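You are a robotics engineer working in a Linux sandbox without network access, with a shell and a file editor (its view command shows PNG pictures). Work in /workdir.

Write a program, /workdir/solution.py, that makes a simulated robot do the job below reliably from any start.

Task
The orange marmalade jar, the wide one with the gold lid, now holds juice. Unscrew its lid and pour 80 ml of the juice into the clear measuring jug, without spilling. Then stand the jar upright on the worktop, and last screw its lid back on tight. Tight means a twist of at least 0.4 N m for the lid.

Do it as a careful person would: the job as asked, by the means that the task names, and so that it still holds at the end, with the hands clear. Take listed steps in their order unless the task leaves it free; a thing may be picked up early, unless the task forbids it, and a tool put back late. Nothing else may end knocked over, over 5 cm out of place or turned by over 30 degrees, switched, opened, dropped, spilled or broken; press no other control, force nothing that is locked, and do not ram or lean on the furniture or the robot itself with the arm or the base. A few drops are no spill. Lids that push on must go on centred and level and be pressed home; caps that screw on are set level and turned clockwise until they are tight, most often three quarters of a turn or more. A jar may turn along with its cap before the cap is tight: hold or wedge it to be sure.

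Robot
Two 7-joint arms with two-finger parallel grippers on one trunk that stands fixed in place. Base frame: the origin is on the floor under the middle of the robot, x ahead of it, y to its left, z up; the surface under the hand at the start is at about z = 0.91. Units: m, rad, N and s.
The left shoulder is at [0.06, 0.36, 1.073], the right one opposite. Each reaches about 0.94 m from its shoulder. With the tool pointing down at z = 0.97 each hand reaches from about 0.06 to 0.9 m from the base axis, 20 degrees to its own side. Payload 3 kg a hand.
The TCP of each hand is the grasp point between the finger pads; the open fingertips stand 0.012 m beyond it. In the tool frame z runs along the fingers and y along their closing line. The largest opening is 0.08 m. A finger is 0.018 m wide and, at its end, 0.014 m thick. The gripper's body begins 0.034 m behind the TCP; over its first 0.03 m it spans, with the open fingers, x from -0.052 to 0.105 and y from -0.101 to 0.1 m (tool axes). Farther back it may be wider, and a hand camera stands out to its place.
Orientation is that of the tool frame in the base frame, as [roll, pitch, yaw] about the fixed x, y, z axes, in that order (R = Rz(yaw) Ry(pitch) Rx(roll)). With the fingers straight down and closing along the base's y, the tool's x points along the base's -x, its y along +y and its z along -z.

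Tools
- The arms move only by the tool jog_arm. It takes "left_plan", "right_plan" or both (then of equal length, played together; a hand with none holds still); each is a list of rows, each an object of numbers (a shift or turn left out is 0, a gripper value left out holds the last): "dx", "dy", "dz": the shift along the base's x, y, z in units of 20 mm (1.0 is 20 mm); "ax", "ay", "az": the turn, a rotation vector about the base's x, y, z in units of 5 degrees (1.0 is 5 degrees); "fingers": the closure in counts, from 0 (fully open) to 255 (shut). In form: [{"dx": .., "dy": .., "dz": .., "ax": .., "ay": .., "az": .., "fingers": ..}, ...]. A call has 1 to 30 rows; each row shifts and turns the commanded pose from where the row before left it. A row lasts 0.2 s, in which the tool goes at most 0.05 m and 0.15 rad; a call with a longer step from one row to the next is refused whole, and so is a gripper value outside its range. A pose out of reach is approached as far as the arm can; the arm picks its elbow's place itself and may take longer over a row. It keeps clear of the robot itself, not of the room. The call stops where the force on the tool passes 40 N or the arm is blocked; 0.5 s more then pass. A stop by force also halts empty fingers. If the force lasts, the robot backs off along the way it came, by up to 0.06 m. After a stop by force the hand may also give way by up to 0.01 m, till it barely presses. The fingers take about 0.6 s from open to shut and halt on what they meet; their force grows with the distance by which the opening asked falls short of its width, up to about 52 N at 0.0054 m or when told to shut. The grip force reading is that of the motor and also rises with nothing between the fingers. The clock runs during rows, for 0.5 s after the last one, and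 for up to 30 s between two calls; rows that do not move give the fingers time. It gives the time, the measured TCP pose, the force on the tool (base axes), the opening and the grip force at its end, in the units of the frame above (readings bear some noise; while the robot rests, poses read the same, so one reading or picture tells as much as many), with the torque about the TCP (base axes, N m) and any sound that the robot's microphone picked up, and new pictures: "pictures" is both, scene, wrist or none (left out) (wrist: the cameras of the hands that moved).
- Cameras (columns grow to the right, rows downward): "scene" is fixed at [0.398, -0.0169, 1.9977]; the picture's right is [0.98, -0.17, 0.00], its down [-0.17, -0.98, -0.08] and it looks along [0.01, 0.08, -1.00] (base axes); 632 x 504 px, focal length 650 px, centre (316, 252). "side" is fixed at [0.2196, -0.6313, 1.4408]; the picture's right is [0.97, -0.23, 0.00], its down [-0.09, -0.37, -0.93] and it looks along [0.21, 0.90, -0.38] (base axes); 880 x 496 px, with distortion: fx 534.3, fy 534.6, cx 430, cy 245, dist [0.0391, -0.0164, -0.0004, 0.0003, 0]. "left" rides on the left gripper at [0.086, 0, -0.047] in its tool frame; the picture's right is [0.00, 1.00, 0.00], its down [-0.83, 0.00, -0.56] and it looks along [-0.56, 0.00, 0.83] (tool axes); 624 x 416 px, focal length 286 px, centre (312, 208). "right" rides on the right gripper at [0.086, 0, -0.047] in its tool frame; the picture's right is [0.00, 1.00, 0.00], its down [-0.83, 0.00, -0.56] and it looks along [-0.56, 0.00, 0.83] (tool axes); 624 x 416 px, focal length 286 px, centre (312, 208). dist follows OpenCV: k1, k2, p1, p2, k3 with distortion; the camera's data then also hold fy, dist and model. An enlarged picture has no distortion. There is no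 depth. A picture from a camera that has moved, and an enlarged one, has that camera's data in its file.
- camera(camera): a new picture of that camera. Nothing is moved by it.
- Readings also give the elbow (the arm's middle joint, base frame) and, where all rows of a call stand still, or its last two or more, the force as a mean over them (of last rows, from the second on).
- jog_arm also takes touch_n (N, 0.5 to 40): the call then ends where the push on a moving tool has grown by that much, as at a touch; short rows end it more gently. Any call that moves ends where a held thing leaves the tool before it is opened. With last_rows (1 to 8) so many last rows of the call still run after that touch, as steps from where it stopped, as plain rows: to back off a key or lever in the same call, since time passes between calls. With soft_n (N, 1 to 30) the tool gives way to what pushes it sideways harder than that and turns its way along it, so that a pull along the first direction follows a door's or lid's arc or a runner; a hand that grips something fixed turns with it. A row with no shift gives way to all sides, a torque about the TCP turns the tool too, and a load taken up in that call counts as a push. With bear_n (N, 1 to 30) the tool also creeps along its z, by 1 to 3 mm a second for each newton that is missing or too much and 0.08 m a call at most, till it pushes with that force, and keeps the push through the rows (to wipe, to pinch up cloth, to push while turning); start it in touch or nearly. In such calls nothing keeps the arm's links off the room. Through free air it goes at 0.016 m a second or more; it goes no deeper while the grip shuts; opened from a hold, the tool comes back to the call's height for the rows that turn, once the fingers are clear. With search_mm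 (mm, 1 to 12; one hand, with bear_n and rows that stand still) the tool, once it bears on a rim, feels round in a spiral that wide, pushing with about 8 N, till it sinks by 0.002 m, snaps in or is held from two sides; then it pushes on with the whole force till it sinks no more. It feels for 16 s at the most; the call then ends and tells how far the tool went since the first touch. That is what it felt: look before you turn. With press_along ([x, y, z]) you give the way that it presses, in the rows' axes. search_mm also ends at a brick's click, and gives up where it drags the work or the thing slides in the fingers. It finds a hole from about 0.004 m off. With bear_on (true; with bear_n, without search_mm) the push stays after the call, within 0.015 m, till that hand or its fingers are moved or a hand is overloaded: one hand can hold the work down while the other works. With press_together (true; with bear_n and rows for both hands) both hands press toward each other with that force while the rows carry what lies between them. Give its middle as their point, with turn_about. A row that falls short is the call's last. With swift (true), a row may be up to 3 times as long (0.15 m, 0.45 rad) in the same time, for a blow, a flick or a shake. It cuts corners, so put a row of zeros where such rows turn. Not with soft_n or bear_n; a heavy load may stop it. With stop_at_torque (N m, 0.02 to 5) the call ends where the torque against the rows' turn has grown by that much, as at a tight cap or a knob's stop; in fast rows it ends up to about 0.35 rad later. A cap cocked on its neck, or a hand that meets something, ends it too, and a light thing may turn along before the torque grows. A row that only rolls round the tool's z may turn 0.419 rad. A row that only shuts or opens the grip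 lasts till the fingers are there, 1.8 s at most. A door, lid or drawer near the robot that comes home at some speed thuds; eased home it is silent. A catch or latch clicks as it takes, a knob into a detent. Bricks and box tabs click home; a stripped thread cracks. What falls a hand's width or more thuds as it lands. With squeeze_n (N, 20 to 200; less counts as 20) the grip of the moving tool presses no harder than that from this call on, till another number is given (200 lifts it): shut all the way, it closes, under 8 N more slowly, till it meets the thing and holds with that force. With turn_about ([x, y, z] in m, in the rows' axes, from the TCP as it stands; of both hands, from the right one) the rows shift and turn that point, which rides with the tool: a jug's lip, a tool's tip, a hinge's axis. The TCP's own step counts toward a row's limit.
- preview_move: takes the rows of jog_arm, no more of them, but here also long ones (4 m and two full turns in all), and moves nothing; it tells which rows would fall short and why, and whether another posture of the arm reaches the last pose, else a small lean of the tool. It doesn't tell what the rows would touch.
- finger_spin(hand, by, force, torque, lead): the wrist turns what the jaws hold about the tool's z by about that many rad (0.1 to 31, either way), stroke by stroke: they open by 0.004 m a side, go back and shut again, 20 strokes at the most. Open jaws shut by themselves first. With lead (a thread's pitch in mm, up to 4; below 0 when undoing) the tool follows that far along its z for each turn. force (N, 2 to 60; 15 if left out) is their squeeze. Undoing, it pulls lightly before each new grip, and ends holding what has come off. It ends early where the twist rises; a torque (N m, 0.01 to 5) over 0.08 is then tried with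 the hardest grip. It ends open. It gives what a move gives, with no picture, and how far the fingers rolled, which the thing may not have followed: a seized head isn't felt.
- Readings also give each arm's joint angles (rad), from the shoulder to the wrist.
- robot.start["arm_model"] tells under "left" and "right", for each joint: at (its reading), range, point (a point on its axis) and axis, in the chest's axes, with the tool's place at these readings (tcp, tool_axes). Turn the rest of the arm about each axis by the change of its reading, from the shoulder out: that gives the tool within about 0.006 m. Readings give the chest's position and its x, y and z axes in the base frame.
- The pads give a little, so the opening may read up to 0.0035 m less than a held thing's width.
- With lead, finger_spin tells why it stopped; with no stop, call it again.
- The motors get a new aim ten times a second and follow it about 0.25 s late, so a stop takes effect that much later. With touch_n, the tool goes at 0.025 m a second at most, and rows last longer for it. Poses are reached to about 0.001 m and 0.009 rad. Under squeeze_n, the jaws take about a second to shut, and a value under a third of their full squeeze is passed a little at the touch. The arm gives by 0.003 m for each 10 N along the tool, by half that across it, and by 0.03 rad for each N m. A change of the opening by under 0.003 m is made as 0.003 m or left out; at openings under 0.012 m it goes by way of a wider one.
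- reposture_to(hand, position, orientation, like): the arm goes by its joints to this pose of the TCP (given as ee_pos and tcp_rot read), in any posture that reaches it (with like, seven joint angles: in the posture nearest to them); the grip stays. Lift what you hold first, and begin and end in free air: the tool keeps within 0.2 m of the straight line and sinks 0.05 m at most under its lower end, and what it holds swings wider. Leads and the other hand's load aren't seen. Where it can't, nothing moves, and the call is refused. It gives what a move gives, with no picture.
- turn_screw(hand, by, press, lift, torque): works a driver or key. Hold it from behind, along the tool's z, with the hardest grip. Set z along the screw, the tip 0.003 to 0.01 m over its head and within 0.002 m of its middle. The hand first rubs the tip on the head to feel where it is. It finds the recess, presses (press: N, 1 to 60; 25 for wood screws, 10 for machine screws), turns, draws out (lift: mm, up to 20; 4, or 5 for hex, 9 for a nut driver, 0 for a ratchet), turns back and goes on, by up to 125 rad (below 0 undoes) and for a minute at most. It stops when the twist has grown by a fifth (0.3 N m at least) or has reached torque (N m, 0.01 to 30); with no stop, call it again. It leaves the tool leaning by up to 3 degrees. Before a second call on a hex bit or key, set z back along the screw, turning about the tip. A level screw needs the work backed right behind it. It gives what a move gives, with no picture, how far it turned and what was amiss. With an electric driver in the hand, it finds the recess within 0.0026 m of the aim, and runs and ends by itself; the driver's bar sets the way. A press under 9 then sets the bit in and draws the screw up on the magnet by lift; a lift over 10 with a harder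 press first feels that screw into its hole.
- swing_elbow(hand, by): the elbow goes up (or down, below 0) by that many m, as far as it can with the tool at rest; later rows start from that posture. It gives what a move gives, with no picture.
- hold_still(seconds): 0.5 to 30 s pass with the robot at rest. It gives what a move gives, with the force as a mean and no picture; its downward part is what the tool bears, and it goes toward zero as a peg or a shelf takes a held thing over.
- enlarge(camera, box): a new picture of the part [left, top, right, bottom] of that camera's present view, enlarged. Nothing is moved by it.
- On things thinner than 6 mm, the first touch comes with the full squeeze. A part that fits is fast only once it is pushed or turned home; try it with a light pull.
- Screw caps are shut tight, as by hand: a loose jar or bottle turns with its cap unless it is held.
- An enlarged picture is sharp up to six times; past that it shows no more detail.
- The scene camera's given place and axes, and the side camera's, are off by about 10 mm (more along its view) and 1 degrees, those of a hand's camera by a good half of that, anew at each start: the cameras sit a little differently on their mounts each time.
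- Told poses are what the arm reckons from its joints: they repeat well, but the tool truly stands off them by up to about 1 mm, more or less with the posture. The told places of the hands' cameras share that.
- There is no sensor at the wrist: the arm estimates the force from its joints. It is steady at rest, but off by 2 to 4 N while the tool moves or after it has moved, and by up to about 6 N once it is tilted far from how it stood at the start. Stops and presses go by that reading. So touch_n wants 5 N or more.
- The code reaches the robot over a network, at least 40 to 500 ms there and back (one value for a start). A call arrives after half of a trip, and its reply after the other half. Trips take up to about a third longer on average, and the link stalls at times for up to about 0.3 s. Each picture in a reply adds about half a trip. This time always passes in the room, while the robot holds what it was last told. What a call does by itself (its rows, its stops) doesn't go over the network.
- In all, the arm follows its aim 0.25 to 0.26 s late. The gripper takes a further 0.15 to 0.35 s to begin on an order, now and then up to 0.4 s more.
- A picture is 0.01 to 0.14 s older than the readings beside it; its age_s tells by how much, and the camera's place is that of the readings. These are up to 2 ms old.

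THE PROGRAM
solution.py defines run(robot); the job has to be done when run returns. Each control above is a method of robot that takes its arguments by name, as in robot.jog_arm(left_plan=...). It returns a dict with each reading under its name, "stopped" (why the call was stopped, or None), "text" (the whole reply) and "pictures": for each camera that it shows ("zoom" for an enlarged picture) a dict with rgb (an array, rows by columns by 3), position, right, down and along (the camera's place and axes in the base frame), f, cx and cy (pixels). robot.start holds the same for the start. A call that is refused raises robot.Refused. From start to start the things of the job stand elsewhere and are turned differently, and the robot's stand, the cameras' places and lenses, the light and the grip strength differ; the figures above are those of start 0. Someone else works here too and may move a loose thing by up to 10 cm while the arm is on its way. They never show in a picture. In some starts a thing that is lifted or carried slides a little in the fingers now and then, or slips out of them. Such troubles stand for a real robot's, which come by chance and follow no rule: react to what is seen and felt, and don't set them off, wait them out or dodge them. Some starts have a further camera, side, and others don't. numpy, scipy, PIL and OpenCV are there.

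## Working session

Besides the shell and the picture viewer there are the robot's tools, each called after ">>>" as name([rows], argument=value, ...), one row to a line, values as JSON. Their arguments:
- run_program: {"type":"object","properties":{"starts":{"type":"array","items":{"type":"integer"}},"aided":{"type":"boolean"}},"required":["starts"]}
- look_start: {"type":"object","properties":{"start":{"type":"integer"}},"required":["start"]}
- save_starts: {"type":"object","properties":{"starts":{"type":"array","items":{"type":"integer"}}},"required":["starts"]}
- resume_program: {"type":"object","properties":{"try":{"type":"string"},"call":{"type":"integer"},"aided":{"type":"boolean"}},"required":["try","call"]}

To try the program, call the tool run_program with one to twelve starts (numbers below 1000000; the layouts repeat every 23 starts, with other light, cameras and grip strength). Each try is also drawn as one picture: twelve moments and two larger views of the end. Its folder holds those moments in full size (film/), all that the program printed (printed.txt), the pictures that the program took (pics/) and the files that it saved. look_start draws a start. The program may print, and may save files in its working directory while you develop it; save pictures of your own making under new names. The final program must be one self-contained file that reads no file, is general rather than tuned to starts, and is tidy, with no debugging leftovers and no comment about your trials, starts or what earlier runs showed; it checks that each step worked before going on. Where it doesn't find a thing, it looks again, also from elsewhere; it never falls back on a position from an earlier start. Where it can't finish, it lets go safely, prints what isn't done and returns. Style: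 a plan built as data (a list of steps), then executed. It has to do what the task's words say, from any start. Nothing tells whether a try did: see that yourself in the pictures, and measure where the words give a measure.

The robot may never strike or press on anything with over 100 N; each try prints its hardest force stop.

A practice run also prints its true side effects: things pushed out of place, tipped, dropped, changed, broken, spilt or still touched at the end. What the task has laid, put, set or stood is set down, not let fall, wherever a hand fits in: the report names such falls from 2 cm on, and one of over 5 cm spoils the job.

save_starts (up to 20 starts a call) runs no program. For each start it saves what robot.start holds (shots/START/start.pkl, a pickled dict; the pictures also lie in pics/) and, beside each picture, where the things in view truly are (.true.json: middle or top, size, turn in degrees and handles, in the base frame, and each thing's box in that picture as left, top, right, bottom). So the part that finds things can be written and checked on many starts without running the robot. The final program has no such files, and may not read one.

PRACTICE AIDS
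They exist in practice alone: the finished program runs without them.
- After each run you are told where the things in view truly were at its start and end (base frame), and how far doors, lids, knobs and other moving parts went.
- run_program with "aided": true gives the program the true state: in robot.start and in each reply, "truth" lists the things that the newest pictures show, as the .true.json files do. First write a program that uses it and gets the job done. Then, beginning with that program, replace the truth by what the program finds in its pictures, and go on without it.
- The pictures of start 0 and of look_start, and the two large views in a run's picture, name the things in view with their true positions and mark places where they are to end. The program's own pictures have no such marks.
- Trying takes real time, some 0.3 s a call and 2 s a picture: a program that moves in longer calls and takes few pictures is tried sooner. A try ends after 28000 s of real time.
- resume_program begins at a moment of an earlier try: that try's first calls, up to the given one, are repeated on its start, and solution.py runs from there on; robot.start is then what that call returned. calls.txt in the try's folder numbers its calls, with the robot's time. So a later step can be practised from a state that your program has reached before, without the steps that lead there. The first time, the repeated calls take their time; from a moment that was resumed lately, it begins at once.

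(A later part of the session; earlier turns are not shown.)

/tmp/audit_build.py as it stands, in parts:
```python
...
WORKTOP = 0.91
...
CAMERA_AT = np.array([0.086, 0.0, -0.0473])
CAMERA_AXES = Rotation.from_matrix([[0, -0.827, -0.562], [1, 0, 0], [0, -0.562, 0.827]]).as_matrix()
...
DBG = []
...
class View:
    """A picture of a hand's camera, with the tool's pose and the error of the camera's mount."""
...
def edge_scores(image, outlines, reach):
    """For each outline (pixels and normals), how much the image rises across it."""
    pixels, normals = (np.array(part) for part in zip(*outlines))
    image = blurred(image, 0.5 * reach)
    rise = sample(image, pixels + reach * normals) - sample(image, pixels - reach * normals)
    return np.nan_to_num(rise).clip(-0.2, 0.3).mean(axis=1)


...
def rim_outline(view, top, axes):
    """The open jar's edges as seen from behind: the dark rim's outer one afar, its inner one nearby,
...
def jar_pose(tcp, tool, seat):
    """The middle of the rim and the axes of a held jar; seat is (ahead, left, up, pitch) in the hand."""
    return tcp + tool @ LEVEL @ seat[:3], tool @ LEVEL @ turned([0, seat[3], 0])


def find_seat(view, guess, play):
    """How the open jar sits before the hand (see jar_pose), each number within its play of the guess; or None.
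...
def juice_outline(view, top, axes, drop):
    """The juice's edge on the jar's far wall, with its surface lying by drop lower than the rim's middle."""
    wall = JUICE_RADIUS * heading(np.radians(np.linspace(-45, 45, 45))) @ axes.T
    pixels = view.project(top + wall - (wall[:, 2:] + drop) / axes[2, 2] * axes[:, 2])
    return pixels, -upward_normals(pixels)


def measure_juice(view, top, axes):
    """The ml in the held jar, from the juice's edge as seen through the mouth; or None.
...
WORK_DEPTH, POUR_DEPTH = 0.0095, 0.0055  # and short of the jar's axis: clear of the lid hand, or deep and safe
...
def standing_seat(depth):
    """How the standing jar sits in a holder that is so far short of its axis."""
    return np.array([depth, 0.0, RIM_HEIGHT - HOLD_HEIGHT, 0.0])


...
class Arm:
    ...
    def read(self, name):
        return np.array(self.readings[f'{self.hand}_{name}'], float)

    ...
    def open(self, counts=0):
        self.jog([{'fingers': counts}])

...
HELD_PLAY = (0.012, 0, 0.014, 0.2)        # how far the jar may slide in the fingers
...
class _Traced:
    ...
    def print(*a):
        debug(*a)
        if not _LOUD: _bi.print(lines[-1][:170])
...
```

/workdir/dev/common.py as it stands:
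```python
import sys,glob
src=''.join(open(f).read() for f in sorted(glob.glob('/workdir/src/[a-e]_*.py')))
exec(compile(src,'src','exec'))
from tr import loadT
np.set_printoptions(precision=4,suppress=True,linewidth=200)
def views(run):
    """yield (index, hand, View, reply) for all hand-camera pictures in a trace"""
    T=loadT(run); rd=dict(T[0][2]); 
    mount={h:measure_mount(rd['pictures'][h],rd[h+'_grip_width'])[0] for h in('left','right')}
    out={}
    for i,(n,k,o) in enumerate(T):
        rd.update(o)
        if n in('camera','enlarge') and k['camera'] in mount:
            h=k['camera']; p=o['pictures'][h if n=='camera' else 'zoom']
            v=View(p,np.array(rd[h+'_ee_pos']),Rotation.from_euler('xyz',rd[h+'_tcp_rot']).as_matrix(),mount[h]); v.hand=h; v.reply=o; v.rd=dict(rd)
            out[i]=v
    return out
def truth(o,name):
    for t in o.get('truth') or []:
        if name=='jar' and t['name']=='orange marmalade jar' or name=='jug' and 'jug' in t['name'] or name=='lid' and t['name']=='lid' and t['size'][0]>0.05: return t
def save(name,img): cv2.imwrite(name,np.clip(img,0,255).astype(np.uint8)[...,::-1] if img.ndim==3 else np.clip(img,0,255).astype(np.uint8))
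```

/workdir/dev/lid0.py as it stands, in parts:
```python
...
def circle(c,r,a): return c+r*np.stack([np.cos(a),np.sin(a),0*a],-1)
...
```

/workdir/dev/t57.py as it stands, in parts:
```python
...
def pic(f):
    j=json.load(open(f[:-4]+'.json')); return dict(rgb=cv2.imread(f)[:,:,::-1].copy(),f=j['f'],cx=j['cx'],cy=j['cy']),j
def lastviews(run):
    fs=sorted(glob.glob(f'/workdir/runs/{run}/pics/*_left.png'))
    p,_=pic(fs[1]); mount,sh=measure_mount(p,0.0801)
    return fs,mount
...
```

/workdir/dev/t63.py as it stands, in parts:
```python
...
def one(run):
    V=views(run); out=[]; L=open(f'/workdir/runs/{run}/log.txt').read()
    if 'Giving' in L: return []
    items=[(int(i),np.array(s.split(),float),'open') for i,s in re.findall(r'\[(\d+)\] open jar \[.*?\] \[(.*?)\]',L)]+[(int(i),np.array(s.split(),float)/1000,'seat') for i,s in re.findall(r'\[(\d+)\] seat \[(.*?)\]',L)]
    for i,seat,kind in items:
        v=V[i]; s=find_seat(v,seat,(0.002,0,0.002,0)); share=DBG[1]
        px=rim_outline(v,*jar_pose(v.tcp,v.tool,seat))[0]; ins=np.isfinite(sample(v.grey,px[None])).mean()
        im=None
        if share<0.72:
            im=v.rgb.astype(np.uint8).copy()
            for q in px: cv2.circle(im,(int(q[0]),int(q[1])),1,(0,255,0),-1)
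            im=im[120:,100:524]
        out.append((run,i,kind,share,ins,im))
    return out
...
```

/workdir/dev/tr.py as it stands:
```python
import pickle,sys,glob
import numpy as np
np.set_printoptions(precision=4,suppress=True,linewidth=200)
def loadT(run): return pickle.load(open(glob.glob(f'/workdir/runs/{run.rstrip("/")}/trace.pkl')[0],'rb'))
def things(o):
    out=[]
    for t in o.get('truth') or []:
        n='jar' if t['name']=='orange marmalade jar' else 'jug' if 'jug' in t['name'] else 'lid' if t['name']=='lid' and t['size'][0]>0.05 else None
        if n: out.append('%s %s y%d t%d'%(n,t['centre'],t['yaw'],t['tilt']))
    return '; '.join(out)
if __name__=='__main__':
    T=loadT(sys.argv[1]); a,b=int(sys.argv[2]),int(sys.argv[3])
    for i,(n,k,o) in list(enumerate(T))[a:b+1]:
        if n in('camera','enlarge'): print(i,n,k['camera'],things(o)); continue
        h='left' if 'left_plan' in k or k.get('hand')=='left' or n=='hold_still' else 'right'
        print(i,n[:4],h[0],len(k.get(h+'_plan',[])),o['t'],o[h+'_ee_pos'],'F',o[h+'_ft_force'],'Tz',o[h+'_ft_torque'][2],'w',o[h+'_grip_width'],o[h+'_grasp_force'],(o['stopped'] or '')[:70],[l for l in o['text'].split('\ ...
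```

>>> run_program(starts=[224,225,226,227,228,229,230,231,232,233,234,235])

```text
start 224: the program ran to its end; ended at 389 s after 201 calls; force stops 0; side effects: none; picture: runs/052_start224/film.png
truly, at the start (base frame, m): orange marmalade jar middle [0.494, 0.095, 0.961], turned -141.0 degrees; measuring jug middle [0.351, 0.343, 0.982], turned -67.0 degrees; main worktop top [0.69, 0.186, 0.91], turned 90.0 degrees; lid middle [0.565, -0.161, 1.004], turned 110.0 degrees; lid middle [0.494, 0.095, 1.009], turned -142.0 degrees; blender plug middle [0.58, 0.247, 0.978], turned 0.0 degrees; spice jar middle [0.565, -0.161, 0.96], turned 110.0 degrees; blender rotor middle [0.643, -0.046, 0.942], turned to 0.0 degrees (shut 0.0, open 360.0); salt shaker middle [0.65, -0.231, 0.954], turned 90.0 degrees; dial middle [0.57, 0.63, 0.958], turned to 0.0 degrees (shut 0.0, open 355.0)
truly, at the end (base frame, m): orange marmalade jar middle [0.449, 0.065, 0.961], turned -144.0 degrees; measuring jug middle [0.351, 0.343, 0.982], turned -67.0 degrees; main worktop top [0.69, 0.186, 0.91], turned 90.0 degrees; lid middle [0.449, 0.065, 1.009], turned -53.0 degrees; blender plug middle [0.58, 0.247, 0.978], turned 0.0 degrees; lid middle [0.565, -0.161, 1.004], turned 110.0 degrees; spice jar middle [0.565, -0.161, 0.96], turned 110.0 degrees; blender rotor middle [0.643, -0.046, 0.942], turned to 0.0 degrees (shut 0.0, open 360.0); front right burner knob middle [0.567, -0.515, 0.926], turned to 230.0 degrees (shut 0.0, open 245.0); salt shaker middle [0.65, -0.231, 0.954], turned 90.0 degrees
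truly, parts that move: blender rotor turns from 0 (shut) to 360 (open) degrees: 0 at the start, 0 to 0 on the way, 0 at the end; dial turns from 0 (shut) to 355 (open) degrees: 0 at the start, 0 to 0 on the way, 0 at the end; blender button slides from 0 (shut) to 3 (open) mm: -0 at the start, -0 to -0 on the way, -0 at the end; front right burner knob turns from 0 (shut) to 245 (open) degrees: 230 at the start, 230 to 230 on the way, 230 at the end
Done: 82 ml poured, and the jar is shut.

start 225: the program ran to its end; ended at 467 s after 207 calls; force stops 0; side effects: none; picture: runs/052_start225/film.png
truly, at the start (base frame, m): orange marmalade jar middle [0.329, -0.02, 0.961], turned -61.0 degrees; measuring jug middle [0.352, 0.158, 0.982], turned -23.0 degrees; main worktop top [0.74, 0.136, 0.91], turned 90.0 degrees; lid middle [0.615, -0.249, 1.004], turned 110.0 degrees; spice jar middle [0.615, -0.249, 0.96], turned 110.0 degrees; salt shaker middle [0.7, -0.319, 0.954], turned 90.0 degrees; blender rotor middle [0.693, -0.096, 0.942], turned to 0.0 degrees (shut 0.0, open 360.0); lid middle [0.329, -0.02, 1.009], turned -61.0 degrees
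truly, at the end (base frame, m): orange marmalade jar middle [0.362, -0.087, 0.961], turned -51.0 degrees; measuring jug middle [0.352, 0.158, 0.982], turned -23.0 degrees; main worktop top [0.74, 0.136, 0.91], turned 90.0 degrees; lid middle [0.362, -0.087, 1.009], turned -59.0 degrees; lid middle [0.615, -0.249, 1.004], turned 110.0 degrees; spice jar middle [0.615, -0.249, 0.96], turned 110.0 degrees; blender rotor middle [0.693, -0.096, 0.942], turned to 0.0 degrees (shut 0.0, open 360.0)
truly, parts that move: blender rotor turns from 0 (shut) to 360 (open) degrees: 0 at the start, 0 to 0 on the way, 0 at the end; front right burner knob turns from 0 (shut) to 245 (open) degrees: 230 at the start, 230 to 230 on the way, 230 at the end
Could not make room round the jar: the right hand did not get to [ 0.329 -0.019  1.038] (stopped in row 3 (right hand): the held thing left the tool; the commanded pose is now the measured one).
Done: 94 ml poured, and the jar is shut.

start 226: the program ran to its end; ended at 372 s after 184 calls; force stops 0; side effects: none; picture: runs/052_start226/film.png
truly, at the start (base frame, m): orange marmalade jar middle [0.278, -0.133, 0.961], turned 68.0 degrees; measuring jug middle [0.393, 0.102, 0.982], turned -137.0 degrees; main worktop top [0.69, -0.014, 0.91], turned 90.0 degrees; blender plug middle [0.58, 0.047, 0.978], turned 0.0 degrees; lid middle [0.496, -0.48, 1.004], turned 110.0 degrees; lid middle [0.278, -0.133, 1.009], turned 68.0 degrees; dial middle [0.57, 0.43, 0.958], turned to 0.0 degrees (shut 0.0, open 355.0)
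truly, at the end (base frame, m): orange marmalade jar middle [0.298, -0.119, 0.961], turned 70.0 degrees; measuring jug middle [0.393, 0.102, 0.982], turned -137.0 degrees; main worktop top [0.69, -0.014, 0.91], turned 90.0 degrees; lid middle [0.298, -0.119, 1.01], turned 163.0 degrees; lid middle [0.496, -0.48, 1.004], turned 110.0 degrees; spice jar middle [0.496, -0.48, 0.96], turned 110.0 degrees; blender plug middle [0.58, 0.047, 0.978], turned 0.0 degrees; salt shaker middle [0.581, -0.55, 0.954], turned 90.0 degrees
truly, parts that move: dial turns from 0 (shut) to 355 (open) degrees: 0 at the start, 0 to 0 on the way, 0 at the end; blender rotor turns from 0 (shut) to 360 (open) degrees: 0 at the start, 0 to 0 on the way, 0 at the end
Done: 80 ml poured, and the jar is shut.

start 227: the program ran to its end; ended at 422 s after 215 calls; force stops 0; side effects: none; picture: runs/052_start227/film.png
truly, at the start (base frame, m): orange marmalade jar middle [0.28, 0.031, 0.961], turned -65.0 degrees; measuring jug middle [0.403, 0.379, 0.982], turned 15.0 degrees; main worktop top [0.69, 0.186, 0.91], turned 90.0 degrees; blender plug middle [0.58, 0.247, 0.978], turned 0.0 degrees; lid middle [0.28, 0.031, 1.009], turned -65.0 degrees; dial middle [0.57, 0.63, 0.958], turned to 0.0 degrees (shut 0.0, open 355.0); kitchen timer middle [0.57, 0.63, 0.927], turned 30.0 degrees; lid middle [0.565, -0.243, 1.004], turned 110.0 degrees
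truly, at the end (base frame, m): orange marmalade jar middle [0.305, 0.029, 0.961], turned -72.0 degrees; measuring jug middle [0.403, 0.379, 0.982], turned 15.0 degrees; main worktop top [0.69, 0.186, 0.91], turned 90.0 degrees; lid middle [0.305, 0.029, 1.01], turned 28.0 degrees; lid middle [0.565, -0.243, 1.004], turned 110.0 degrees; front right burner knob middle [0.567, -0.515, 0.926], turned to 230.0 degrees (shut 0.0, open 245.0); blender plug middle [0.58, 0.247, 0.978], turned 0.0 degrees; back right burner knob middle [0.567, -0.615, 0.926], turned to 0.0 degrees (shut 0.0, open 245.0)
truly, parts that move: dial turns from 0 (shut) to 355 (open) degrees: 0 at the start, 0 to 0 on the way, 0 at the end; blender rotor turns from 0 (shut) to 360 (open) degrees: 0 at the start, 0 to 0 on the way, 0 at the end; front right burner knob turns from 0 (shut) to 245 (open) degrees: 230 at the start, 230 to 230 on the way, 230 at the end; back right burner knob turns from 0 (shut) to 245 (open) degrees: 0 at the start, 0 to 0 on the way, 0 at the end
Done: 81 ml poured, and the jar is shut.

start 228: the program ran to its end; ended at 449 s after 209 calls; force stops 0; side effects: none; picture: runs/052_start228/film.png
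truly, at the start (base frame, m): orange marmalade jar middle [0.282, -0.005, 0.961], turned 108.0 degrees; measuring jug middle [0.52, -0.053, 0.982], turned 97.0 degrees; main worktop top [0.69, 0.136, 0.91], turned 90.0 degrees; lid middle [0.633, -0.33, 1.004], turned 110.0 degrees; blender plug middle [0.58, 0.197, 0.978], turned 0.0 degrees; lid middle [0.282, -0.005, 1.009], turned 108.0 degrees; spice jar middle [0.633, -0.33, 0.96], turned 110.0 degrees; blender rotor middle [0.643, -0.096, 0.942], turned to 0.0 degrees (shut 0.0, open 360.0)
truly, at the end (base frame, m): orange marmalade jar middle [0.304, 0.008, 0.961], turned 95.0 degrees; measuring jug middle [0.52, -0.053, 0.982], turned 97.0 degrees; main worktop top [0.69, 0.136, 0.91], turned 90.0 degrees; lid middle [0.304, 0.008, 1.01], turned -149.0 degrees; blender plug middle [0.58, 0.197, 0.978], turned 0.0 degrees; lid middle [0.633, -0.33, 1.004], turned 110.0 degrees; front right burner knob middle [0.567, -0.565, 0.926], turned to 230.0 degrees (shut 0.0, open 245.0)
truly, parts that move: blender rotor turns from 0 (shut) to 360 (open) degrees: 0 at the start, 0 to 0 on the way, 0 at the end; front right burner knob turns from 0 (shut) to 245 (open) degrees: 230 at the start, 230 to 230 on the way, 230 at the end; back right burner knob turns from 0 (shut) to 245 (open) degrees: 0 at the start, 0 to 0 on the way, 0 at the end
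Could not pour 80 ml into the jug: the left hand did not get to [0.298 0.    1.136] (stopped in row 7 (left hand): the held thing left the tool; the commanded pose is now the measured one).
Done: 79 ml poured, and the jar is shut.

start 229: the program ran to its end; ended at 420 s after 208 calls; force stops 0; side effects: none; picture: runs/052_start229/film.png
truly, at the start (base frame, m): orange marmalade jar middle [0.445, -0.192, 0.961], turned -127.0 degrees; measuring jug middle [0.368, 0.044, 0.982], turned 160.0 degrees; main worktop top [0.69, 0.136, 0.91], turned 90.0 degrees; lid middle [0.518, -0.33, 1.004], turned 110.0 degrees; lid middle [0.445, -0.192, 1.009], turned -127.0 degrees; blender plug middle [0.58, 0.197, 0.978], turned 0.0 degrees; spice jar middle [0.518, -0.33, 0.96], turned 110.0 degrees; salt shaker middle [0.603, -0.4, 0.954], turned 90.0 degrees
truly, at the end (base frame, m): orange marmalade jar middle [0.353, -0.244, 0.961], turned -128.0 degrees; measuring jug middle [0.368, 0.044, 0.982], turned 160.0 degrees; main worktop top [0.69, 0.136, 0.91], turned 90.0 degrees; lid middle [0.353, -0.244, 1.009], turned -39.0 degrees; lid middle [0.518, -0.33, 1.004], turned 110.0 degrees; spice jar middle [0.518, -0.33, 0.96], turned 110.0 degrees; salt shaker middle [0.603, -0.4, 0.954], turned 90.0 degrees; blender rotor middle [0.643, -0.096, 0.942], turned to 0.0 degrees (shut 0.0, open 360.0); front right burner knob middle [0.567, -0.565, 0.926], turned to 230.0 degrees (shut 0.0, open 245.0)
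truly, parts that move: blender rotor turns from 0 (shut) to 360 (open) degrees: 0 at the start, 0 to 0 on the way, 0 at the end; front right burner knob turns from 0 (shut) to 245 (open) degrees: 230 at the start, 230 to 230 on the way, 230 at the end; back right burner knob turns from 0 (shut) to 245 (open) degrees: 0 at the start, 0 to 0 on the way, 0 at the end
Could not pour 80 ml into the jug: the left hand did not get to [ 0.358 -0.24   1.136] (stopped in row 9 (left hand): the held thing left the tool; the commanded pose is now the measured one).
Done: 81 ml poured, and the jar is shut.

start 230: the program ran to its end; ended at 357 s after 183 calls; force stops 0; side effects: none; picture: runs/052_start230/film.png
truly, at the start (base frame, m): orange marmalade jar middle [0.412, -0.117, 0.961], turned -28.0 degrees; measuring jug middle [0.439, 0.302, 0.982], turned 135.0 degrees; main worktop top [0.74, 0.236, 0.91], turned 90.0 degrees; lid middle [0.615, -0.098, 1.004], turned 110.0 degrees; lid middle [0.412, -0.117, 1.009], turned -28.0 degrees; spice jar middle [0.615, -0.098, 0.96], turned 110.0 degrees; salt shaker middle [0.7, -0.168, 0.954], turned 90.0 degrees; blender plug middle [0.63, 0.297, 0.978], turned 0.0 degrees; blender rotor middle [0.693, 0.004, 0.942], turned to 0.0 degrees (shut 0.0, open 360.0)
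truly, at the end (base frame, m): orange marmalade jar middle [0.413, -0.113, 0.961], turned -27.0 degrees; measuring jug middle [0.439, 0.302, 0.982], turned 135.0 degrees; main worktop top [0.74, 0.236, 0.91], turned 90.0 degrees; lid middle [0.413, -0.113, 1.009], turned 62.0 degrees; lid middle [0.615, -0.098, 1.004], turned 110.0 degrees; spice jar middle [0.615, -0.098, 0.96], turned 110.0 degrees; salt shaker middle [0.7, -0.168, 0.954], turned 90.0 degrees; blender rotor middle [0.693, 0.004, 0.942], turned to 0.0 degrees (shut 0.0, open 360.0); front right burner knob middle [0.617, -0.465, 0.926], turned to 230.0 degrees (shut 0.0, open 245.0); back right burner knob middle [0.617, -0.565, 0.926], turned to 0.0 degrees (shut 0.0, open 245.0)
truly, parts that move: blender rotor turns from 0 (shut) to 360 (open) degrees: 0 at the start, 0 to 0 on the way, 0 at the end; front right burner knob turns from 0 (shut) to 245 (open) degrees: 230 at the start, 230 to 230 on the way, 230 at the end; back right burner knob turns from 0 (shut) to 245 (open) degrees: 0 at the start, 0 to 0 on the way, 0 at the end
Done: 81 ml poured, and the jar is shut.

start 231: the program ran to its end; ended at 361 s after 187 calls; force stops 0; side effects: none; picture: runs/052_start231/film.png
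truly, at the start (base frame, m): orange marmalade jar middle [0.511, 0.06, 0.961], turned -52.0 degrees; measuring jug middle [0.346, 0.383, 0.982], turned -62.0 degrees; main worktop top [0.69, 0.236, 0.91], turned 90.0 degrees; lid middle [0.511, 0.06, 1.009], turned -52.0 degrees; blender plug middle [0.58, 0.297, 0.978], turned 0.0 degrees; lid middle [0.565, -0.089, 1.004], turned 110.0 degrees; spice jar middle [0.565, -0.089, 0.96], turned 110.0 degrees
truly, at the end (base frame, m): orange marmalade jar middle [0.451, 0.061, 0.961], turned -50.0 degrees; measuring jug middle [0.346, 0.383, 0.982], turned -62.0 degrees; main worktop top [0.69, 0.236, 0.91], turned 90.0 degrees; lid middle [0.451, 0.061, 1.009], turned 38.0 degrees; lid middle [0.565, -0.089, 1.004], turned 110.0 degrees; spice jar middle [0.565, -0.089, 0.96], turned 110.0 degrees; blender rotor middle [0.643, 0.004, 0.942], turned to 0.0 degrees (shut 0.0, open 360.0); blender plug middle [0.58, 0.297, 0.978], turned 0.0 degrees; salt shaker middle [0.65, -0.159, 0.954], turned 90.0 degrees; front right burner knob middle [0.567, -0.465, 0.926], turned to 230.0 degrees (shut 0.0, open 245.0); back right burner knob middle [0.567, -0.565, 0.926], turned to 0.0 degrees (shut 0.0, open 245.0)
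truly, parts that move: blender rotor turns from 0 (shut) to 360 (open) degrees: 0 at the start, 0 to 0 on the way, 0 at the end; blender button slides from 0 (shut) to 3 (open) mm: -0 at the start, -0 to -0 on the way, -0 at the end; dial turns from 0 (shut) to 355 (open) degrees: 0 at the start, 0 to 0 on the way, 0 at the end; front right burner knob turns from 0 (shut) to 245 (open) degrees: 230 at the start, 230 to 230 on the way, 230 at the end; back right burner knob turns from 0 (shut) to 245 (open) degrees: 0 at the start, 0 to 0 on the way, 0 at the end
Done: 79 ml poured, and the jar is shut.

start 232: the program ran to its end; ended at 349 s after 186 calls; force stops 0; side effects: none; picture: runs/052_start232/film.png
truly, at the start (base frame, m): orange marmalade jar middle [0.29, 0.24, 0.961], turned 48.0 degrees; measuring jug middle [0.427, 0.424, 0.982], turned 83.0 degrees; main worktop top [0.69, 0.186, 0.91], turned 90.0 degrees; lid middle [0.29, 0.24, 1.009], turned 48.0 degrees
truly, at the end (base frame, m): orange marmalade jar middle [0.296, 0.025, 0.961], turned 51.0 degrees; measuring jug middle [0.427, 0.424, 0.982], turned 83.0 degrees; main worktop top [0.69, 0.186, 0.91], turned 90.0 degrees; lid middle [0.296, 0.025, 1.009], turned 62.0 degrees; lid middle [0.565, -0.161, 1.004], turned 110.0 degrees; front right burner knob middle [0.567, -0.515, 0.926], turned to 230.0 degrees (shut 0.0, open 245.0); spice jar middle [0.565, -0.161, 0.96], turned 110.0 degrees; blender plug middle [0.58, 0.247, 0.978], turned 0.0 degrees
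truly, parts that move: blender rotor turns from 0 (shut) to 360 (open) degrees: 0 at the start, 0 to 0 on the way, 0 at the end; front right burner knob turns from 0 (shut) to 245 (open) degrees: 230 at the start, 230 to 230 on the way, 230 at the end; dial turns from 0 (shut) to 355 (open) degrees: 0 at the start, 0 to 0 on the way, 0 at the end
Done: 80 ml poured, and the jar is shut.

start 233: the program ran to its end; ended at 343 s after 179 calls; force stops 0; side effects: none; picture: runs/052_start233/film.png
truly, at the start (base frame, m): orange marmalade jar middle [0.469, -0.037, 0.961], turned 37.0 degrees; measuring jug middle [0.354, 0.324, 0.982], turned -29.0 degrees; main worktop top [0.69, 0.186, 0.91], turned 90.0 degrees; lid middle [0.469, -0.037, 1.009], turned 37.0 degrees; lid middle [0.565, -0.189, 1.004], turned 110.0 degrees; spice jar middle [0.565, -0.189, 0.96], turned 110.0 degrees; blender plug middle [0.58, 0.247, 0.978], turned 0.0 degrees; blender rotor middle [0.643, -0.046, 0.942], turned to 0.0 degrees (shut 0.0, open 360.0)
truly, at the end (base frame, m): orange marmalade jar middle [0.468, -0.037, 0.961], turned 38.0 degrees; measuring jug middle [0.354, 0.324, 0.982], turned -29.0 degrees; main worktop top [0.69, 0.186, 0.91], turned 90.0 degrees; lid middle [0.468, -0.037, 1.009], turned 125.0 degrees; lid middle [0.565, -0.189, 1.004], turned 110.0 degrees; spice jar middle [0.565, -0.189, 0.96], turned 110.0 degrees; blender rotor middle [0.643, -0.046, 0.942], turned to 0.0 degrees (shut 0.0, open 360.0); blender plug middle [0.58, 0.247, 0.978], turned 0.0 degrees; salt shaker middle [0.65, -0.259, 0.954], turned 90.0 degrees; front right burner knob middle [0.567, -0.515, 0.926], turned to 230.0 degrees (shut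 0.0, open 245.0)
truly, parts that move: blender rotor turns from 0 (shut) to 360 (open) degrees: 0 at the start, 0 to 0 on the way, 0 at the end; front right burner knob turns from 0 (shut) to 245 (open) degrees: 230 at the start, 230 to 230 on the way, 230 at the end; dial turns from 0 (shut) to 355 (open) degrees: 0 at the start, 0 to 0 on the way, 0 at the end
Done: 78 ml poured, and the jar is shut.

start 234: the program ran to its end; ended at 445 s after 211 calls; force stops 0; side effects: none; picture: runs/052_start234/film.png
truly, at the start (base frame, m): orange marmalade jar middle [0.564, -0.121, 0.961], turned 23.0 degrees; measuring jug middle [0.43, 0.148, 0.982], turned -40.0 degrees; main worktop top [0.69, 0.236, 0.91], turned 90.0 degrees; lid middle [0.564, -0.121, 1.009], turned 23.0 degrees; lid middle [0.677, -0.23, 1.004], turned 110.0 degrees; blender plug middle [0.58, 0.297, 0.978], turned 0.0 degrees; spice jar middle [0.677, -0.23, 0.96], turned 110.0 degrees; blender rotor middle [0.643, 0.004, 0.942], turned to 0.0 degrees (shut 0.0, open 360.0)
truly, at the end (base frame, m): orange marmalade jar middle [0.454, -0.21, 0.961], turned 18.0 degrees; measuring jug middle [0.43, 0.148, 0.982], turned -40.0 degrees; main worktop top [0.69, 0.236, 0.91], turned 90.0 degrees; lid middle [0.454, -0.21, 1.009], turned 8.0 degrees; lid middle [0.677, -0.23, 1.004], turned 110.0 degrees; spice jar middle [0.677, -0.23, 0.96], turned 110.0 degrees; front right burner knob middle [0.567, -0.465, 0.926], turned to 230.0 degrees (shut 0.0, open 245.0); blender rotor middle [0.643, 0.004, 0.942], turned to 0.0 degrees (shut 0.0, open 360.0); back right burner knob middle [0.567, -0.565, 0.926], turned to 0.0 degrees (shut 0.0, open 245.0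); salt shaker middle [0.762, -0.3, 0.954], turned 90.0 degrees
truly, parts that move: blender rotor turns from 0 (shut) to 360 (open) degrees: 0 at the start, 0 to 0 on the way, 0 at the end; front right burner knob turns from 0 (shut) to 245 (open) degrees: 230 at the start, 230 to 230 on the way, 230 at the end; blender button slides from 0 (shut) to 3 (open) mm: -0 at the start, -0 to -0 on the way, -0 at the end; back right burner knob turns from 0 (shut) to 245 (open) degrees: 0 at the start, 0 to 0 on the way, 0 at the end
Done: 89 ml poured, and the jar is shut.

start 235: the program ran to its end; ended at 392 s after 191 calls; force stops 0; side effects: none; picture: runs/052_start235/film.png
truly, at the start (base frame, m): orange marmalade jar middle [0.477, -0.148, 0.961], turned -93.0 degrees; measuring jug middle [0.437, 0.065, 0.982], turned -39.0 degrees; main worktop top [0.69, 0.186, 0.91], turned 90.0 degrees; lid middle [0.477, -0.148, 1.009], turned -93.0 degrees; lid middle [0.565, -0.203, 1.004], turned 110.0 degrees; spice jar middle [0.565, -0.203, 0.96], turned 110.0 degrees; blender plug middle [0.58, 0.247, 0.978], turned 0.0 degrees; salt shaker middle [0.65, -0.273, 0.954], turned 90.0 degrees
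truly, at the end (base frame, m): orange marmalade jar middle [0.39, -0.18, 0.961], turned -92.0 degrees; measuring jug middle [0.437, 0.065, 0.982], turned -39.0 degrees; main worktop top [0.69, 0.186, 0.91], turned 90.0 degrees; lid middle [0.39, -0.18, 1.01], turned -3.0 degrees; lid middle [0.565, -0.203, 1.004], turned 110.0 degrees; spice jar middle [0.565, -0.203, 0.96], turned 110.0 degrees; salt shaker middle [0.65, -0.273, 0.954], turned 90.0 degrees; blender rotor middle [0.643, -0.046, 0.942], turned to 0.0 degrees (shut 0.0, open 360.0); front right burner knob middle [0.567, -0.515, 0.926], turned to 230.0 degrees (shut 0.0, open 245.0); back right burner knob middle [0.567, -0.615, 0.926], turned to 0.0 degrees (shut 0.0, open 245.0)
truly, parts that move: blender rotor turns from 0 (shut) to 360 (open) degrees: 0 at the start, 0 to 0 on the way, 0 at the end; front right burner knob turns from 0 (shut) to 245 (open) degrees: 230 at the start, 230 to 230 on the way, 230 at the end; back right burner knob turns from 0 (shut) to 245 (open) degrees: 0 at the start, 0 to 0 on the way, 0 at the end
Done: 80 ml poured, and the jar is shut.
```

```bash
cd /workdir/dev; cat t57.py; ls ../runs/052_start225/pics | grep left.png | tr '\n' ' '; cat ../runs/052_start225/pics/$(ls ../runs/052_start225/pics | grep left.json | tail -1); head -3 ../runs/052_start225/calls.txt
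```

```text
from common import *
import json
def pic(f):
    j=json.load(open(f[:-4]+'.json')); return dict(rgb=cv2.imread(f)[:,:,::-1].copy(),f=j['f'],cx=j['cx'],cy=j['cy']),j
def lastviews(run):
    fs=sorted(glob.glob(f'/workdir/runs/{run}/pics/*_left.png'))
    p,_=pic(fs[1]); mount,sh=measure_mount(p,0.0801)
    return fs,mount
def check(f,mount):
    p,j=pic(f); axes=np.array([j['right'],j['down'],j['along']]).T; tool=Rotation.from_matrix(axes@CAMERA_AXES.T).as_matrix(); tcp=np.array(j['position'])-tool@CAMERA_AT
    v=View(p,tcp,tool,mount); g=above(tcp+WORK_DEPTH*tool[:,2],SHUT_HEIGHT+LOOSE_RISE/2)
    r=locate_lid(v,g); top,share=DBG[:2]; px=lid_outline(v,top)[0]; inside=np.isfinite(sample(v.grey,px[None])).mean()
    im=v.rgb.astype(np.uint8).copy(); go=np.dstack([v.gold()*255]*3).astype(np.uint8)
    for q in px: cv2.circle(im,(int(q[0]),int(q[1])),2,(255,0,0),-1)
    return share,inside,1000*(top-g),np.vstack([im,go])
if __name__=='__main__':
    fs,mount=lastviews('045_start218'); print(mount); ims=[]
    for n in (205,211,300):
        s,i,o,im=check(f'/workdir/runs/045_start218/pics/{n}_left.png',mount); print(n,s,i,o); ims.append(im)
    cv2.imwrite('/tmp/m.png',cv2.resize(np.hstack(ims)[:,:,::-1],None,fx=.7,fy=.7))
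    for run in sorted(glob.glob('/workdir/runs/04[45]_*')):
        run=run.split('/')[-1]; fs,mount=lastviews(run); s,i,o,_=check(fs[-1],mount); print(run,round(s,2),round(i,2),o.round(1))
000_left.png 001_left.png 006_left.png 011_left.png 032_left.png 038_left.png 064_left.png 067_left.png 069_left.png 074_left.png 119_left.png 122_left.png 126_left.png 132_left.png 134_left.png 138_left.png 140_left.png 148_left.png 150_left.png 159_left.png 165_left.png 173_left.png 177_left.png 189_left.png 240_left.png {"position": [0.3071, -0.0826, 1.0542], "right": [-0.1157, -0.9933, 0.003], "down": [-0.5577, 0.0626, -0.8278], "along": [0.822, -0.0974, -0.5611], "f": 285.6, "cx": 312.0, "cy": 208.0, "age_s": 0.043}1 0.2 s camera
2 1.4 s camera
3 3.7 s jog_arm
```

```bash
cd /workdir/dev; cat > t68.py <<'E'
from t57 import *
debug=lambda *a:None
def V(f,mount):
    p,j=pic(f); axes=np.array([j['right'],j['down'],j['along']]).T; tool=Rotation.from_matrix(axes@CAMERA_AXES.T).as_matrix(); tcp=np.array(j['position'])-tool@CAMERA_AT
    return View(p,tcp,tool,mount)
if __name__=='__main__':
  for run in sys.argv[1:]:
    fs,mount=lastviews(run); seat=standing_seat(POUR_DEPTH); print(run)
    for f in fs[4:]:
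        v=V(f,mount); h=v.tcp[2]-WORKTOP; dip=math.degrees(math.atan2(-v.tool[2,2],v.tool[2,0]))
        if h<0.18 or dip<8 or h>0.4: continue
        still=edge_scores(v.grey,[rim_outline(v,*jar_pose(v.tcp,v.tool,seat))],2.0)[0]
        s=find_seat(v,seat,HELD_PLAY); sh=DBG[1]
        if s is None: print(f[-12:],'dip %.1f'%dip,'none still %.2f'%still); continue
        top,axes=jar_pose(v.tcp,v.tool,s); ml=None
        if dip<52: seat=s; ml=measure_juice(v,top,axes)
        print(f[-12:],'dip %.1f'%dip,'seat',np.round(1000*s,1),'%.2f'%sh,'still %.2f'%still,'ml',ml and round(ml,1),round(DBG[1],2))
E
python3 t68.py 052_start225 052_start234; grep -n "hold_still" ../runs/052_start225/calls.txt | tr '\n' ';'
```

```text
052_start225
132_left.png dip 13.9 seat [ 7.3 -0.6 45.6 16.2] 0.82 still 0.10 ml 154.9 0.76
134_left.png dip 49.4 seat [ 8.  -0.7 45.   7.8] 0.90 still 0.25 ml None 0.4
138_left.png dip 33.4 seat [ 7.5 -0.7 45.4 12.6] 0.90 still 0.22 ml 152.8 0.98
140_left.png dip 57.6 seat [ 7.5 -0.7 45.3 15.9] 0.78 still 0.21 ml None 0.78
148_left.png dip 33.4 seat [ 7.5 -0.7 45.5 11.5] 0.88 still 0.26 ml 96.6 0.62
150_left.png dip 66.2 seat [ 7.8 -0.7 45.2  6.1] 0.71 still 0.16 ml None 0.71
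159_left.png dip 33.6 seat [ 9.8 -0.8 45.5 14.2] 0.82 still -0.02 ml 59.1 0.47
052_start234
109_left.png dip 14.9 seat [ 5.9  0.2 45.7  6.9] 0.90 still 0.24 ml 162.9 1.0
111_left.png dip 49.7 seat [ 6.   0.2 45.5 -3.1] 0.91 still 0.25 ml None 0.44
115_left.png dip 31.9 seat [ 5.9  0.2 45.7  6.7] 0.84 still 0.26 ml 159.4 1.0
117_left.png dip 56.6 seat [ 5.7  0.2 45.7 19.9] 0.67 still 0.23 ml None 0.67
126_left.png dip 31.5 seat [ 5.9  0.2 45.7  4.1] 0.84 still 0.26 ml 107.9 0.98
128_left.png dip 65.0 seat [  2.2   0.3  39.7 -75.4] 0.85 still -0.00 ml None 0.85
133_left.png dip 31.8 seat [  2.    0.2  39.9 -68.9] 0.92 still -0.00 ml 109.3 0.98
135_left.png dip 68.9 seat [  2.2   0.3  39.7 -76.3] 0.76 still 0.18 ml None 0.76
143_left.png dip 35.6 seat [  2.    0.2  39.9 -66.5] 0.92 still 0.27 ml 94.6 0.98
146_left.png dip 71.3 seat [  2.2   0.3  39.7 -76.5] 0.77 still 0.20 ml None 0.77
154_left.png dip 35.4 seat [  2.    0.2  39.9 -68.1] 0.91 still 0.27 ml 84.2 0.96
156_left.png dip 73.1 seat [  3.4   0.3  39.8 -44.8] 0.78 still 0.13 ml None 0.78
164_left.png dip 35.9 seat [  3.3   0.2  39.9 -39.3] 0.91 still 0.21 ml 69.9 0.96
95:95 215.0 s hold_still;103:103 234.4 s hold_still;108:108 245.7 s hold_still;114:114 263.2 s hold_still;117:117 271.3 s hold_still;123:123 287.7 s hold_still;126:126 296.3 s hold_still;139:139 323.6 s hold_still;
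```

```bash
cd /workdir/dev; cat > t69.py <<'E'
from t68 import *
ims=[]
for run,ns in (('052_start225',(148,150,159)),('052_start234',(154,156,164))):
    fs,mount=lastviews(run); seat=np.array([7.5,-.7,45.5,11.5] if '225' in run else [2,.2,39.9,-68])/1000
    for n in ns:
        v=V(f'/workdir/runs/{run}/pics/{n}_left.png',mount); s=find_seat(v,seat,HELD_PLAY); top,axes=jar_pose(v.tcp,v.tool,s)
        im=v.rgb.astype(np.uint8).copy()
        for q in rim_outline(v,top,axes)[0][::2]: cv2.circle(im,(int(round(q[0])),int(round(q[1]))),1,(255,0,0),-1)
        if axes[2,2]>.7:
            ml=measure_juice(v,top,axes)
            for q in juice_outline(v,top,axes,DBG[0])[0][::2]: cv2.circle(im,(int(round(q[0])),int(round(q[1]))),1,(0,255,0),-1)
        ims.append(im[130:,100:524])
cv2.imwrite('/tmp/m.png',cv2.resize(np.vstack([np.hstack(ims[:3]),np.hstack(ims[3:])])[:,:,::-1],None,fx=1.35,fy=1.35))
E
python3 t69.py; cat audit.py
```

```text
def audit(job):
    jug=job.room.jug; best=None
    yaws=np.radians(np.arange(-180,180,10.))
    for arm in (job.opener,):
      for dist in (0.2,0.26,0.32):
        R=level_tool(yaws,math.radians(50))@turned([0,0,math.pi]); tcp=above(jug,0.06)-dist*heading(yaws)-R@CAMERA_AT
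        turn=turn_between(arm.tool,R); top=tcp+0.2*UP
        poses=[(arm.tcp+s*(top-arm.tcp),turned(s*turn)@arm.tool) for s in (.25,.5,.75,1)]+[(tcp+0.1*UP,R),(tcp,R)]
        glass=np.array([[[*above(job.jar,h),0.045] for h in (0.025,0.05,0.08)]])
        o=np.hstack([*arm.other.balls(),glass])
        post,ease=job.room.ease(arm.chain,np.tile(arm.joints,(len(yaws),1)),poses,(o,o))
        d=job.jar-jug; side=abs(heading(yaws)[:,0]*d[1]-heading(yaws)[:,1]*d[0]); behind=heading(yaws)[:,:2]@d>0
        ease=np.minimum(ease,np.where(behind|(length(d)>dist+.05),9,(side-0.06)/0.03))
        k=ease.argmax(); sc=min(ease[k],0.8)-dist
        if best is None or sc>best[0]: best=(sc,ease[k],arm,tcp[k],R[k],dist)
    _,ease,arm,tcp,R,dist=best
    debug('audit',ease,tcp,dist)
    if ease<0.25: return
    arm.go(tcp+0.2*UP,R); arm.go(tcp,R,pace=0.6)
    v=View(dict(rgb=np.zeros((4,4,3)),f=286,cx=312,cy=208),arm.tcp,arm.tool,arm.mount)
    u,w=v.project(above(jug,0.022)); h=int(286*0.075/dist); z=View(arm.call('enlarge',camera=arm.hand,box=[int(u-h),int(w-h*2/3),int(u+h),int(w+h*2/3)])['pictures']['zoom'],arm.tcp,arm.tool,arm.mount)
    _pk.dump((z.rgb.astype(np.uint8),z.f,z.centre,z.place,z.axes,jug,job.poured_ml),open('audit.pkl','wb'))
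    arm.go(tcp+0.2*UP,R)
_clear=Job.clear_hands
def _final(job):
    _clear(job)
    try:
        job.start_over(); job.holder.go(*HOLDER_REST); audit(job)
    except Trouble as t: debug('audit failed',t)
```

View /tmp/m.png

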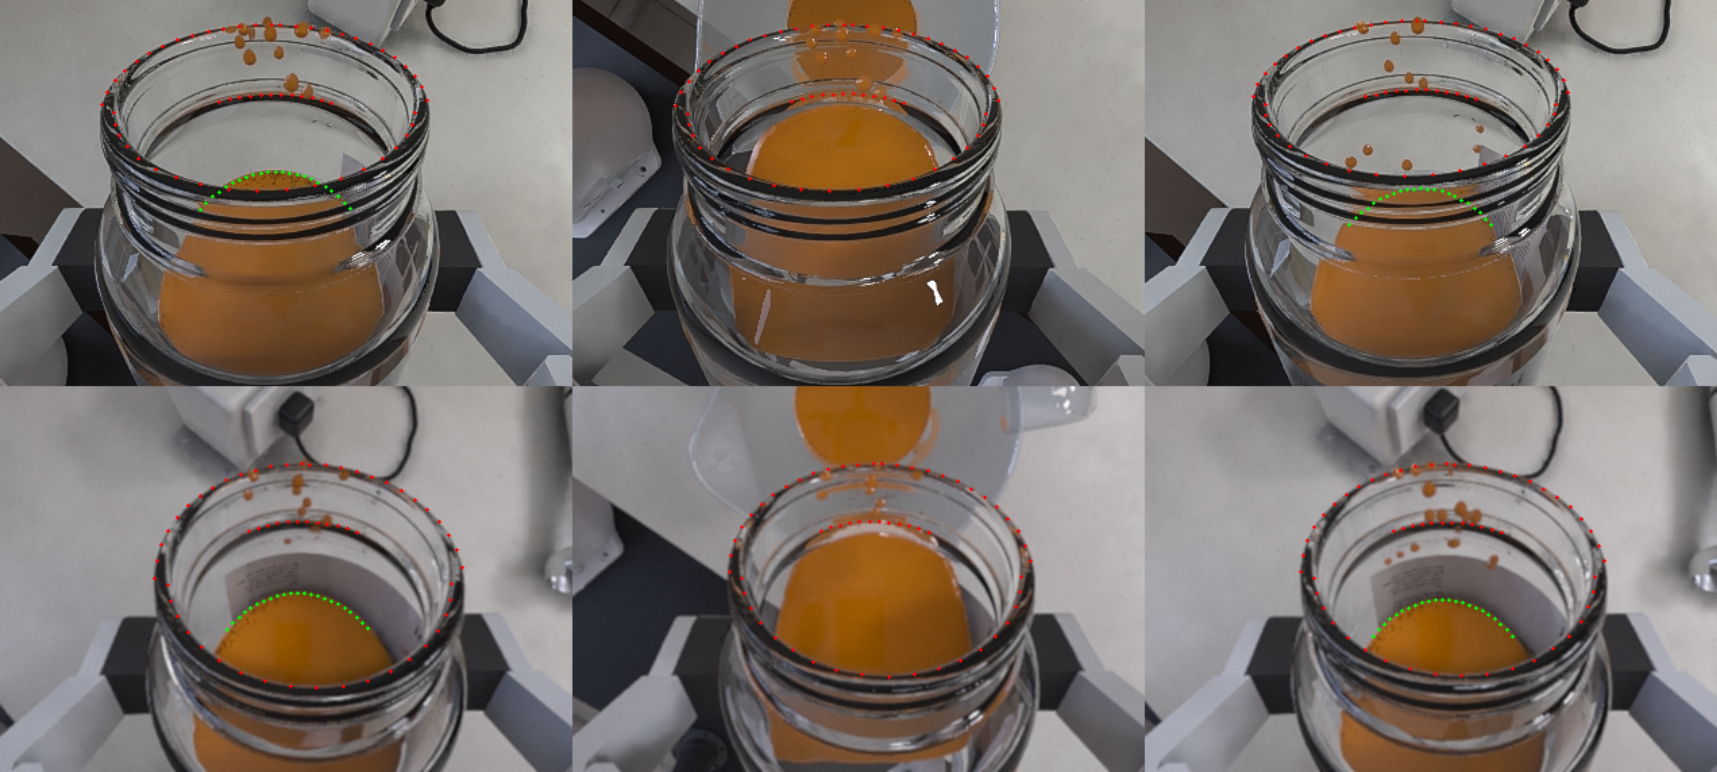

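```bash
cd /workdir/dev; cat > t70.py <<'E'
# slide check on all recorded dry-tilt pictures; visibility of all gauge pictures
from t68 import *
import re,pickle
S=[];G=[]
for d in sorted(glob.glob('/workdir/runs/0*/trace.pkl')):
    run=d.split('/')[-2]
    if int(run[:3])<38: continue
    L=open(d.replace('trace.pkl','log.txt')).read()
    if 'still' not in L: continue
    W=views(run); seats=[(int(i),np.array(s.split(),float)/1000) for i,s in re.findall(r'\[(\d+)\] seat \[(.*?)\]',L)]
    def slim(v): return (v.rgb.astype(np.uint8),v.f,v.centre,v.place,v.axes,v.tcp,v.tool)
    for i in map(int,re.findall(r'\[(\d+)\] still',L)):
        a=[s for k,s in seats if k<i][-1]; b=[s for k,s in seats if k>i]
        S.append((run,i,slim(W[i]),a,b[0] if b else a))
    for i in map(int,re.findall(r'\[(\d+)\] gauge',L)): G.append((run,i,slim(W[i]),dict(seats)[i]))
for run,n,a,b in (('052_start234',128,(5.9,.2,45.7,4.1),(2,.2,39.9,-68.9)),('052_start234',156,(2,.2,39.9,-68.1),(3.3,.2,39.9,-39.3)),('052_start225',150,(7.5,-.7,45.5,11.5),(9.8,-.8,45.5,14.2))):
    v=V(f'/workdir/runs/{run}/pics/{n}_left.png',lastviews(run)[1]); S.append((run,n,slim(v),np.array(a)/1000,np.array(b)/1000))
for n,a in ((138,(7.5,-.7,45.4,12.6)),(148,(7.5,-.7,45.5,11.5)),(159,(9.8,-.8,45.5,14.2))):
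    run='052_start225'; v=V(f'/workdir/runs/{run}/pics/{n}_left.png',lastviews(run)[1]); G.append((run,n,slim(v),np.array(a)/1000))
pickle.dump((S,G),open('/tmp/SG.pkl','wb')); print(len(S),len(G))
E
python3 t70.py; python3 -c "
from tr import *
T=loadT('047_start113'); print([k for k in T[1][2]]); print(T[1][2]['text'])"; grep -h "seat\|gauge\|POURED\|aimed\|still" ../runs/047_start113/log.txt ../runs/046_start102/log.txt | cut -c1-90
```

```text
223 398
['stopped', 'text', 'taken', 'pictures']
taken
[86] seat [ 5.2767 -0.0971 45.2305 14.5486]
[91] seat [ 5.3302 -0.1385 45.2276 14.7007]
[91] gauge 131.8 0.06238 1
[96] seat [ 5.8417 -0.07   45.0628  7.5412]
[96] gauge 128.6 0.05006 1
[96] POURED 0 full 128.6 extra 3
[98] still 0.1878
[101] aimed 81.55 81.55
[105] seat [ 6.3831  0.0753 44.5887 -4.0211]
[105] gauge 81.51 0.05989 1
[105] POURED 47.1 full 128.6 extra 3
[107] still 0.204
[110] aimed 86.87 86.45
[114] seat [ 6.3813  0.0662 44.5776 -4.933 ]
[114] gauge 54.25 0.06589 0.9778
[114] POURED 74.37 full 128.6 extra 3.206
[116] still 0.2493
[119] aimed 87.32 87.54
[123] seat [  5.1825   0.0031  44.6243 -42.8974]
[123] gauge 44.65 0.07032 0.9556
[123] POURED 83.97 full 128.6 extra 3.657
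[138] seat [11.2309  0.0783 44.1207 12.4938]
[85] seat [ 5.0549 -0.3861 45.438   8.3381]
[90] seat [ 5.2132 -0.55   45.2181  8.3141]
[90] gauge 174.8 0.05161 0.9778
[95] seat [ 6.7749 -0.4649 45.0589  6.8329]
[95] gauge 173.9 0.04729 0.9778
[95] POURED 0 full 173.9 extra 3
[97] still 0.2023
[100] aimed 74 74
[104] seat [ 6.7195 -0.4171 45.1158  6.7231]
[104] gauge 121.9 0.05954 0.8444
[104] POURED 51.99 full 173.9 extra 3
[106] still 0.007029
[110] seat [ 8.463  -0.3096 45.0734 12.1979]
[110] gauge 122.5 0.05921 0.8
[110] POURED 51.44 full 173.9 extra 3.003
[112] still 0.1512
[115] aimed 76.89 76.89
[119] seat [ 8.5504 -0.2796 45.0264 10.1303]
[119] gauge 105.5 0.0633 0.6667
[119] POURED 68.37 full 173.9 extra 3.003
[121] still 0.1598
[124] aimed 78.53 78.78
[128] seat [ 8.5023 -0.2606 45.0759 11.5446]
[128] gauge 88.67 0.06691 0.5111
[128] POURED 85.22 full 173.9 extra 3.149
[143] seat [ 9.3036 -0.1206 45.7962 13.6672]
```

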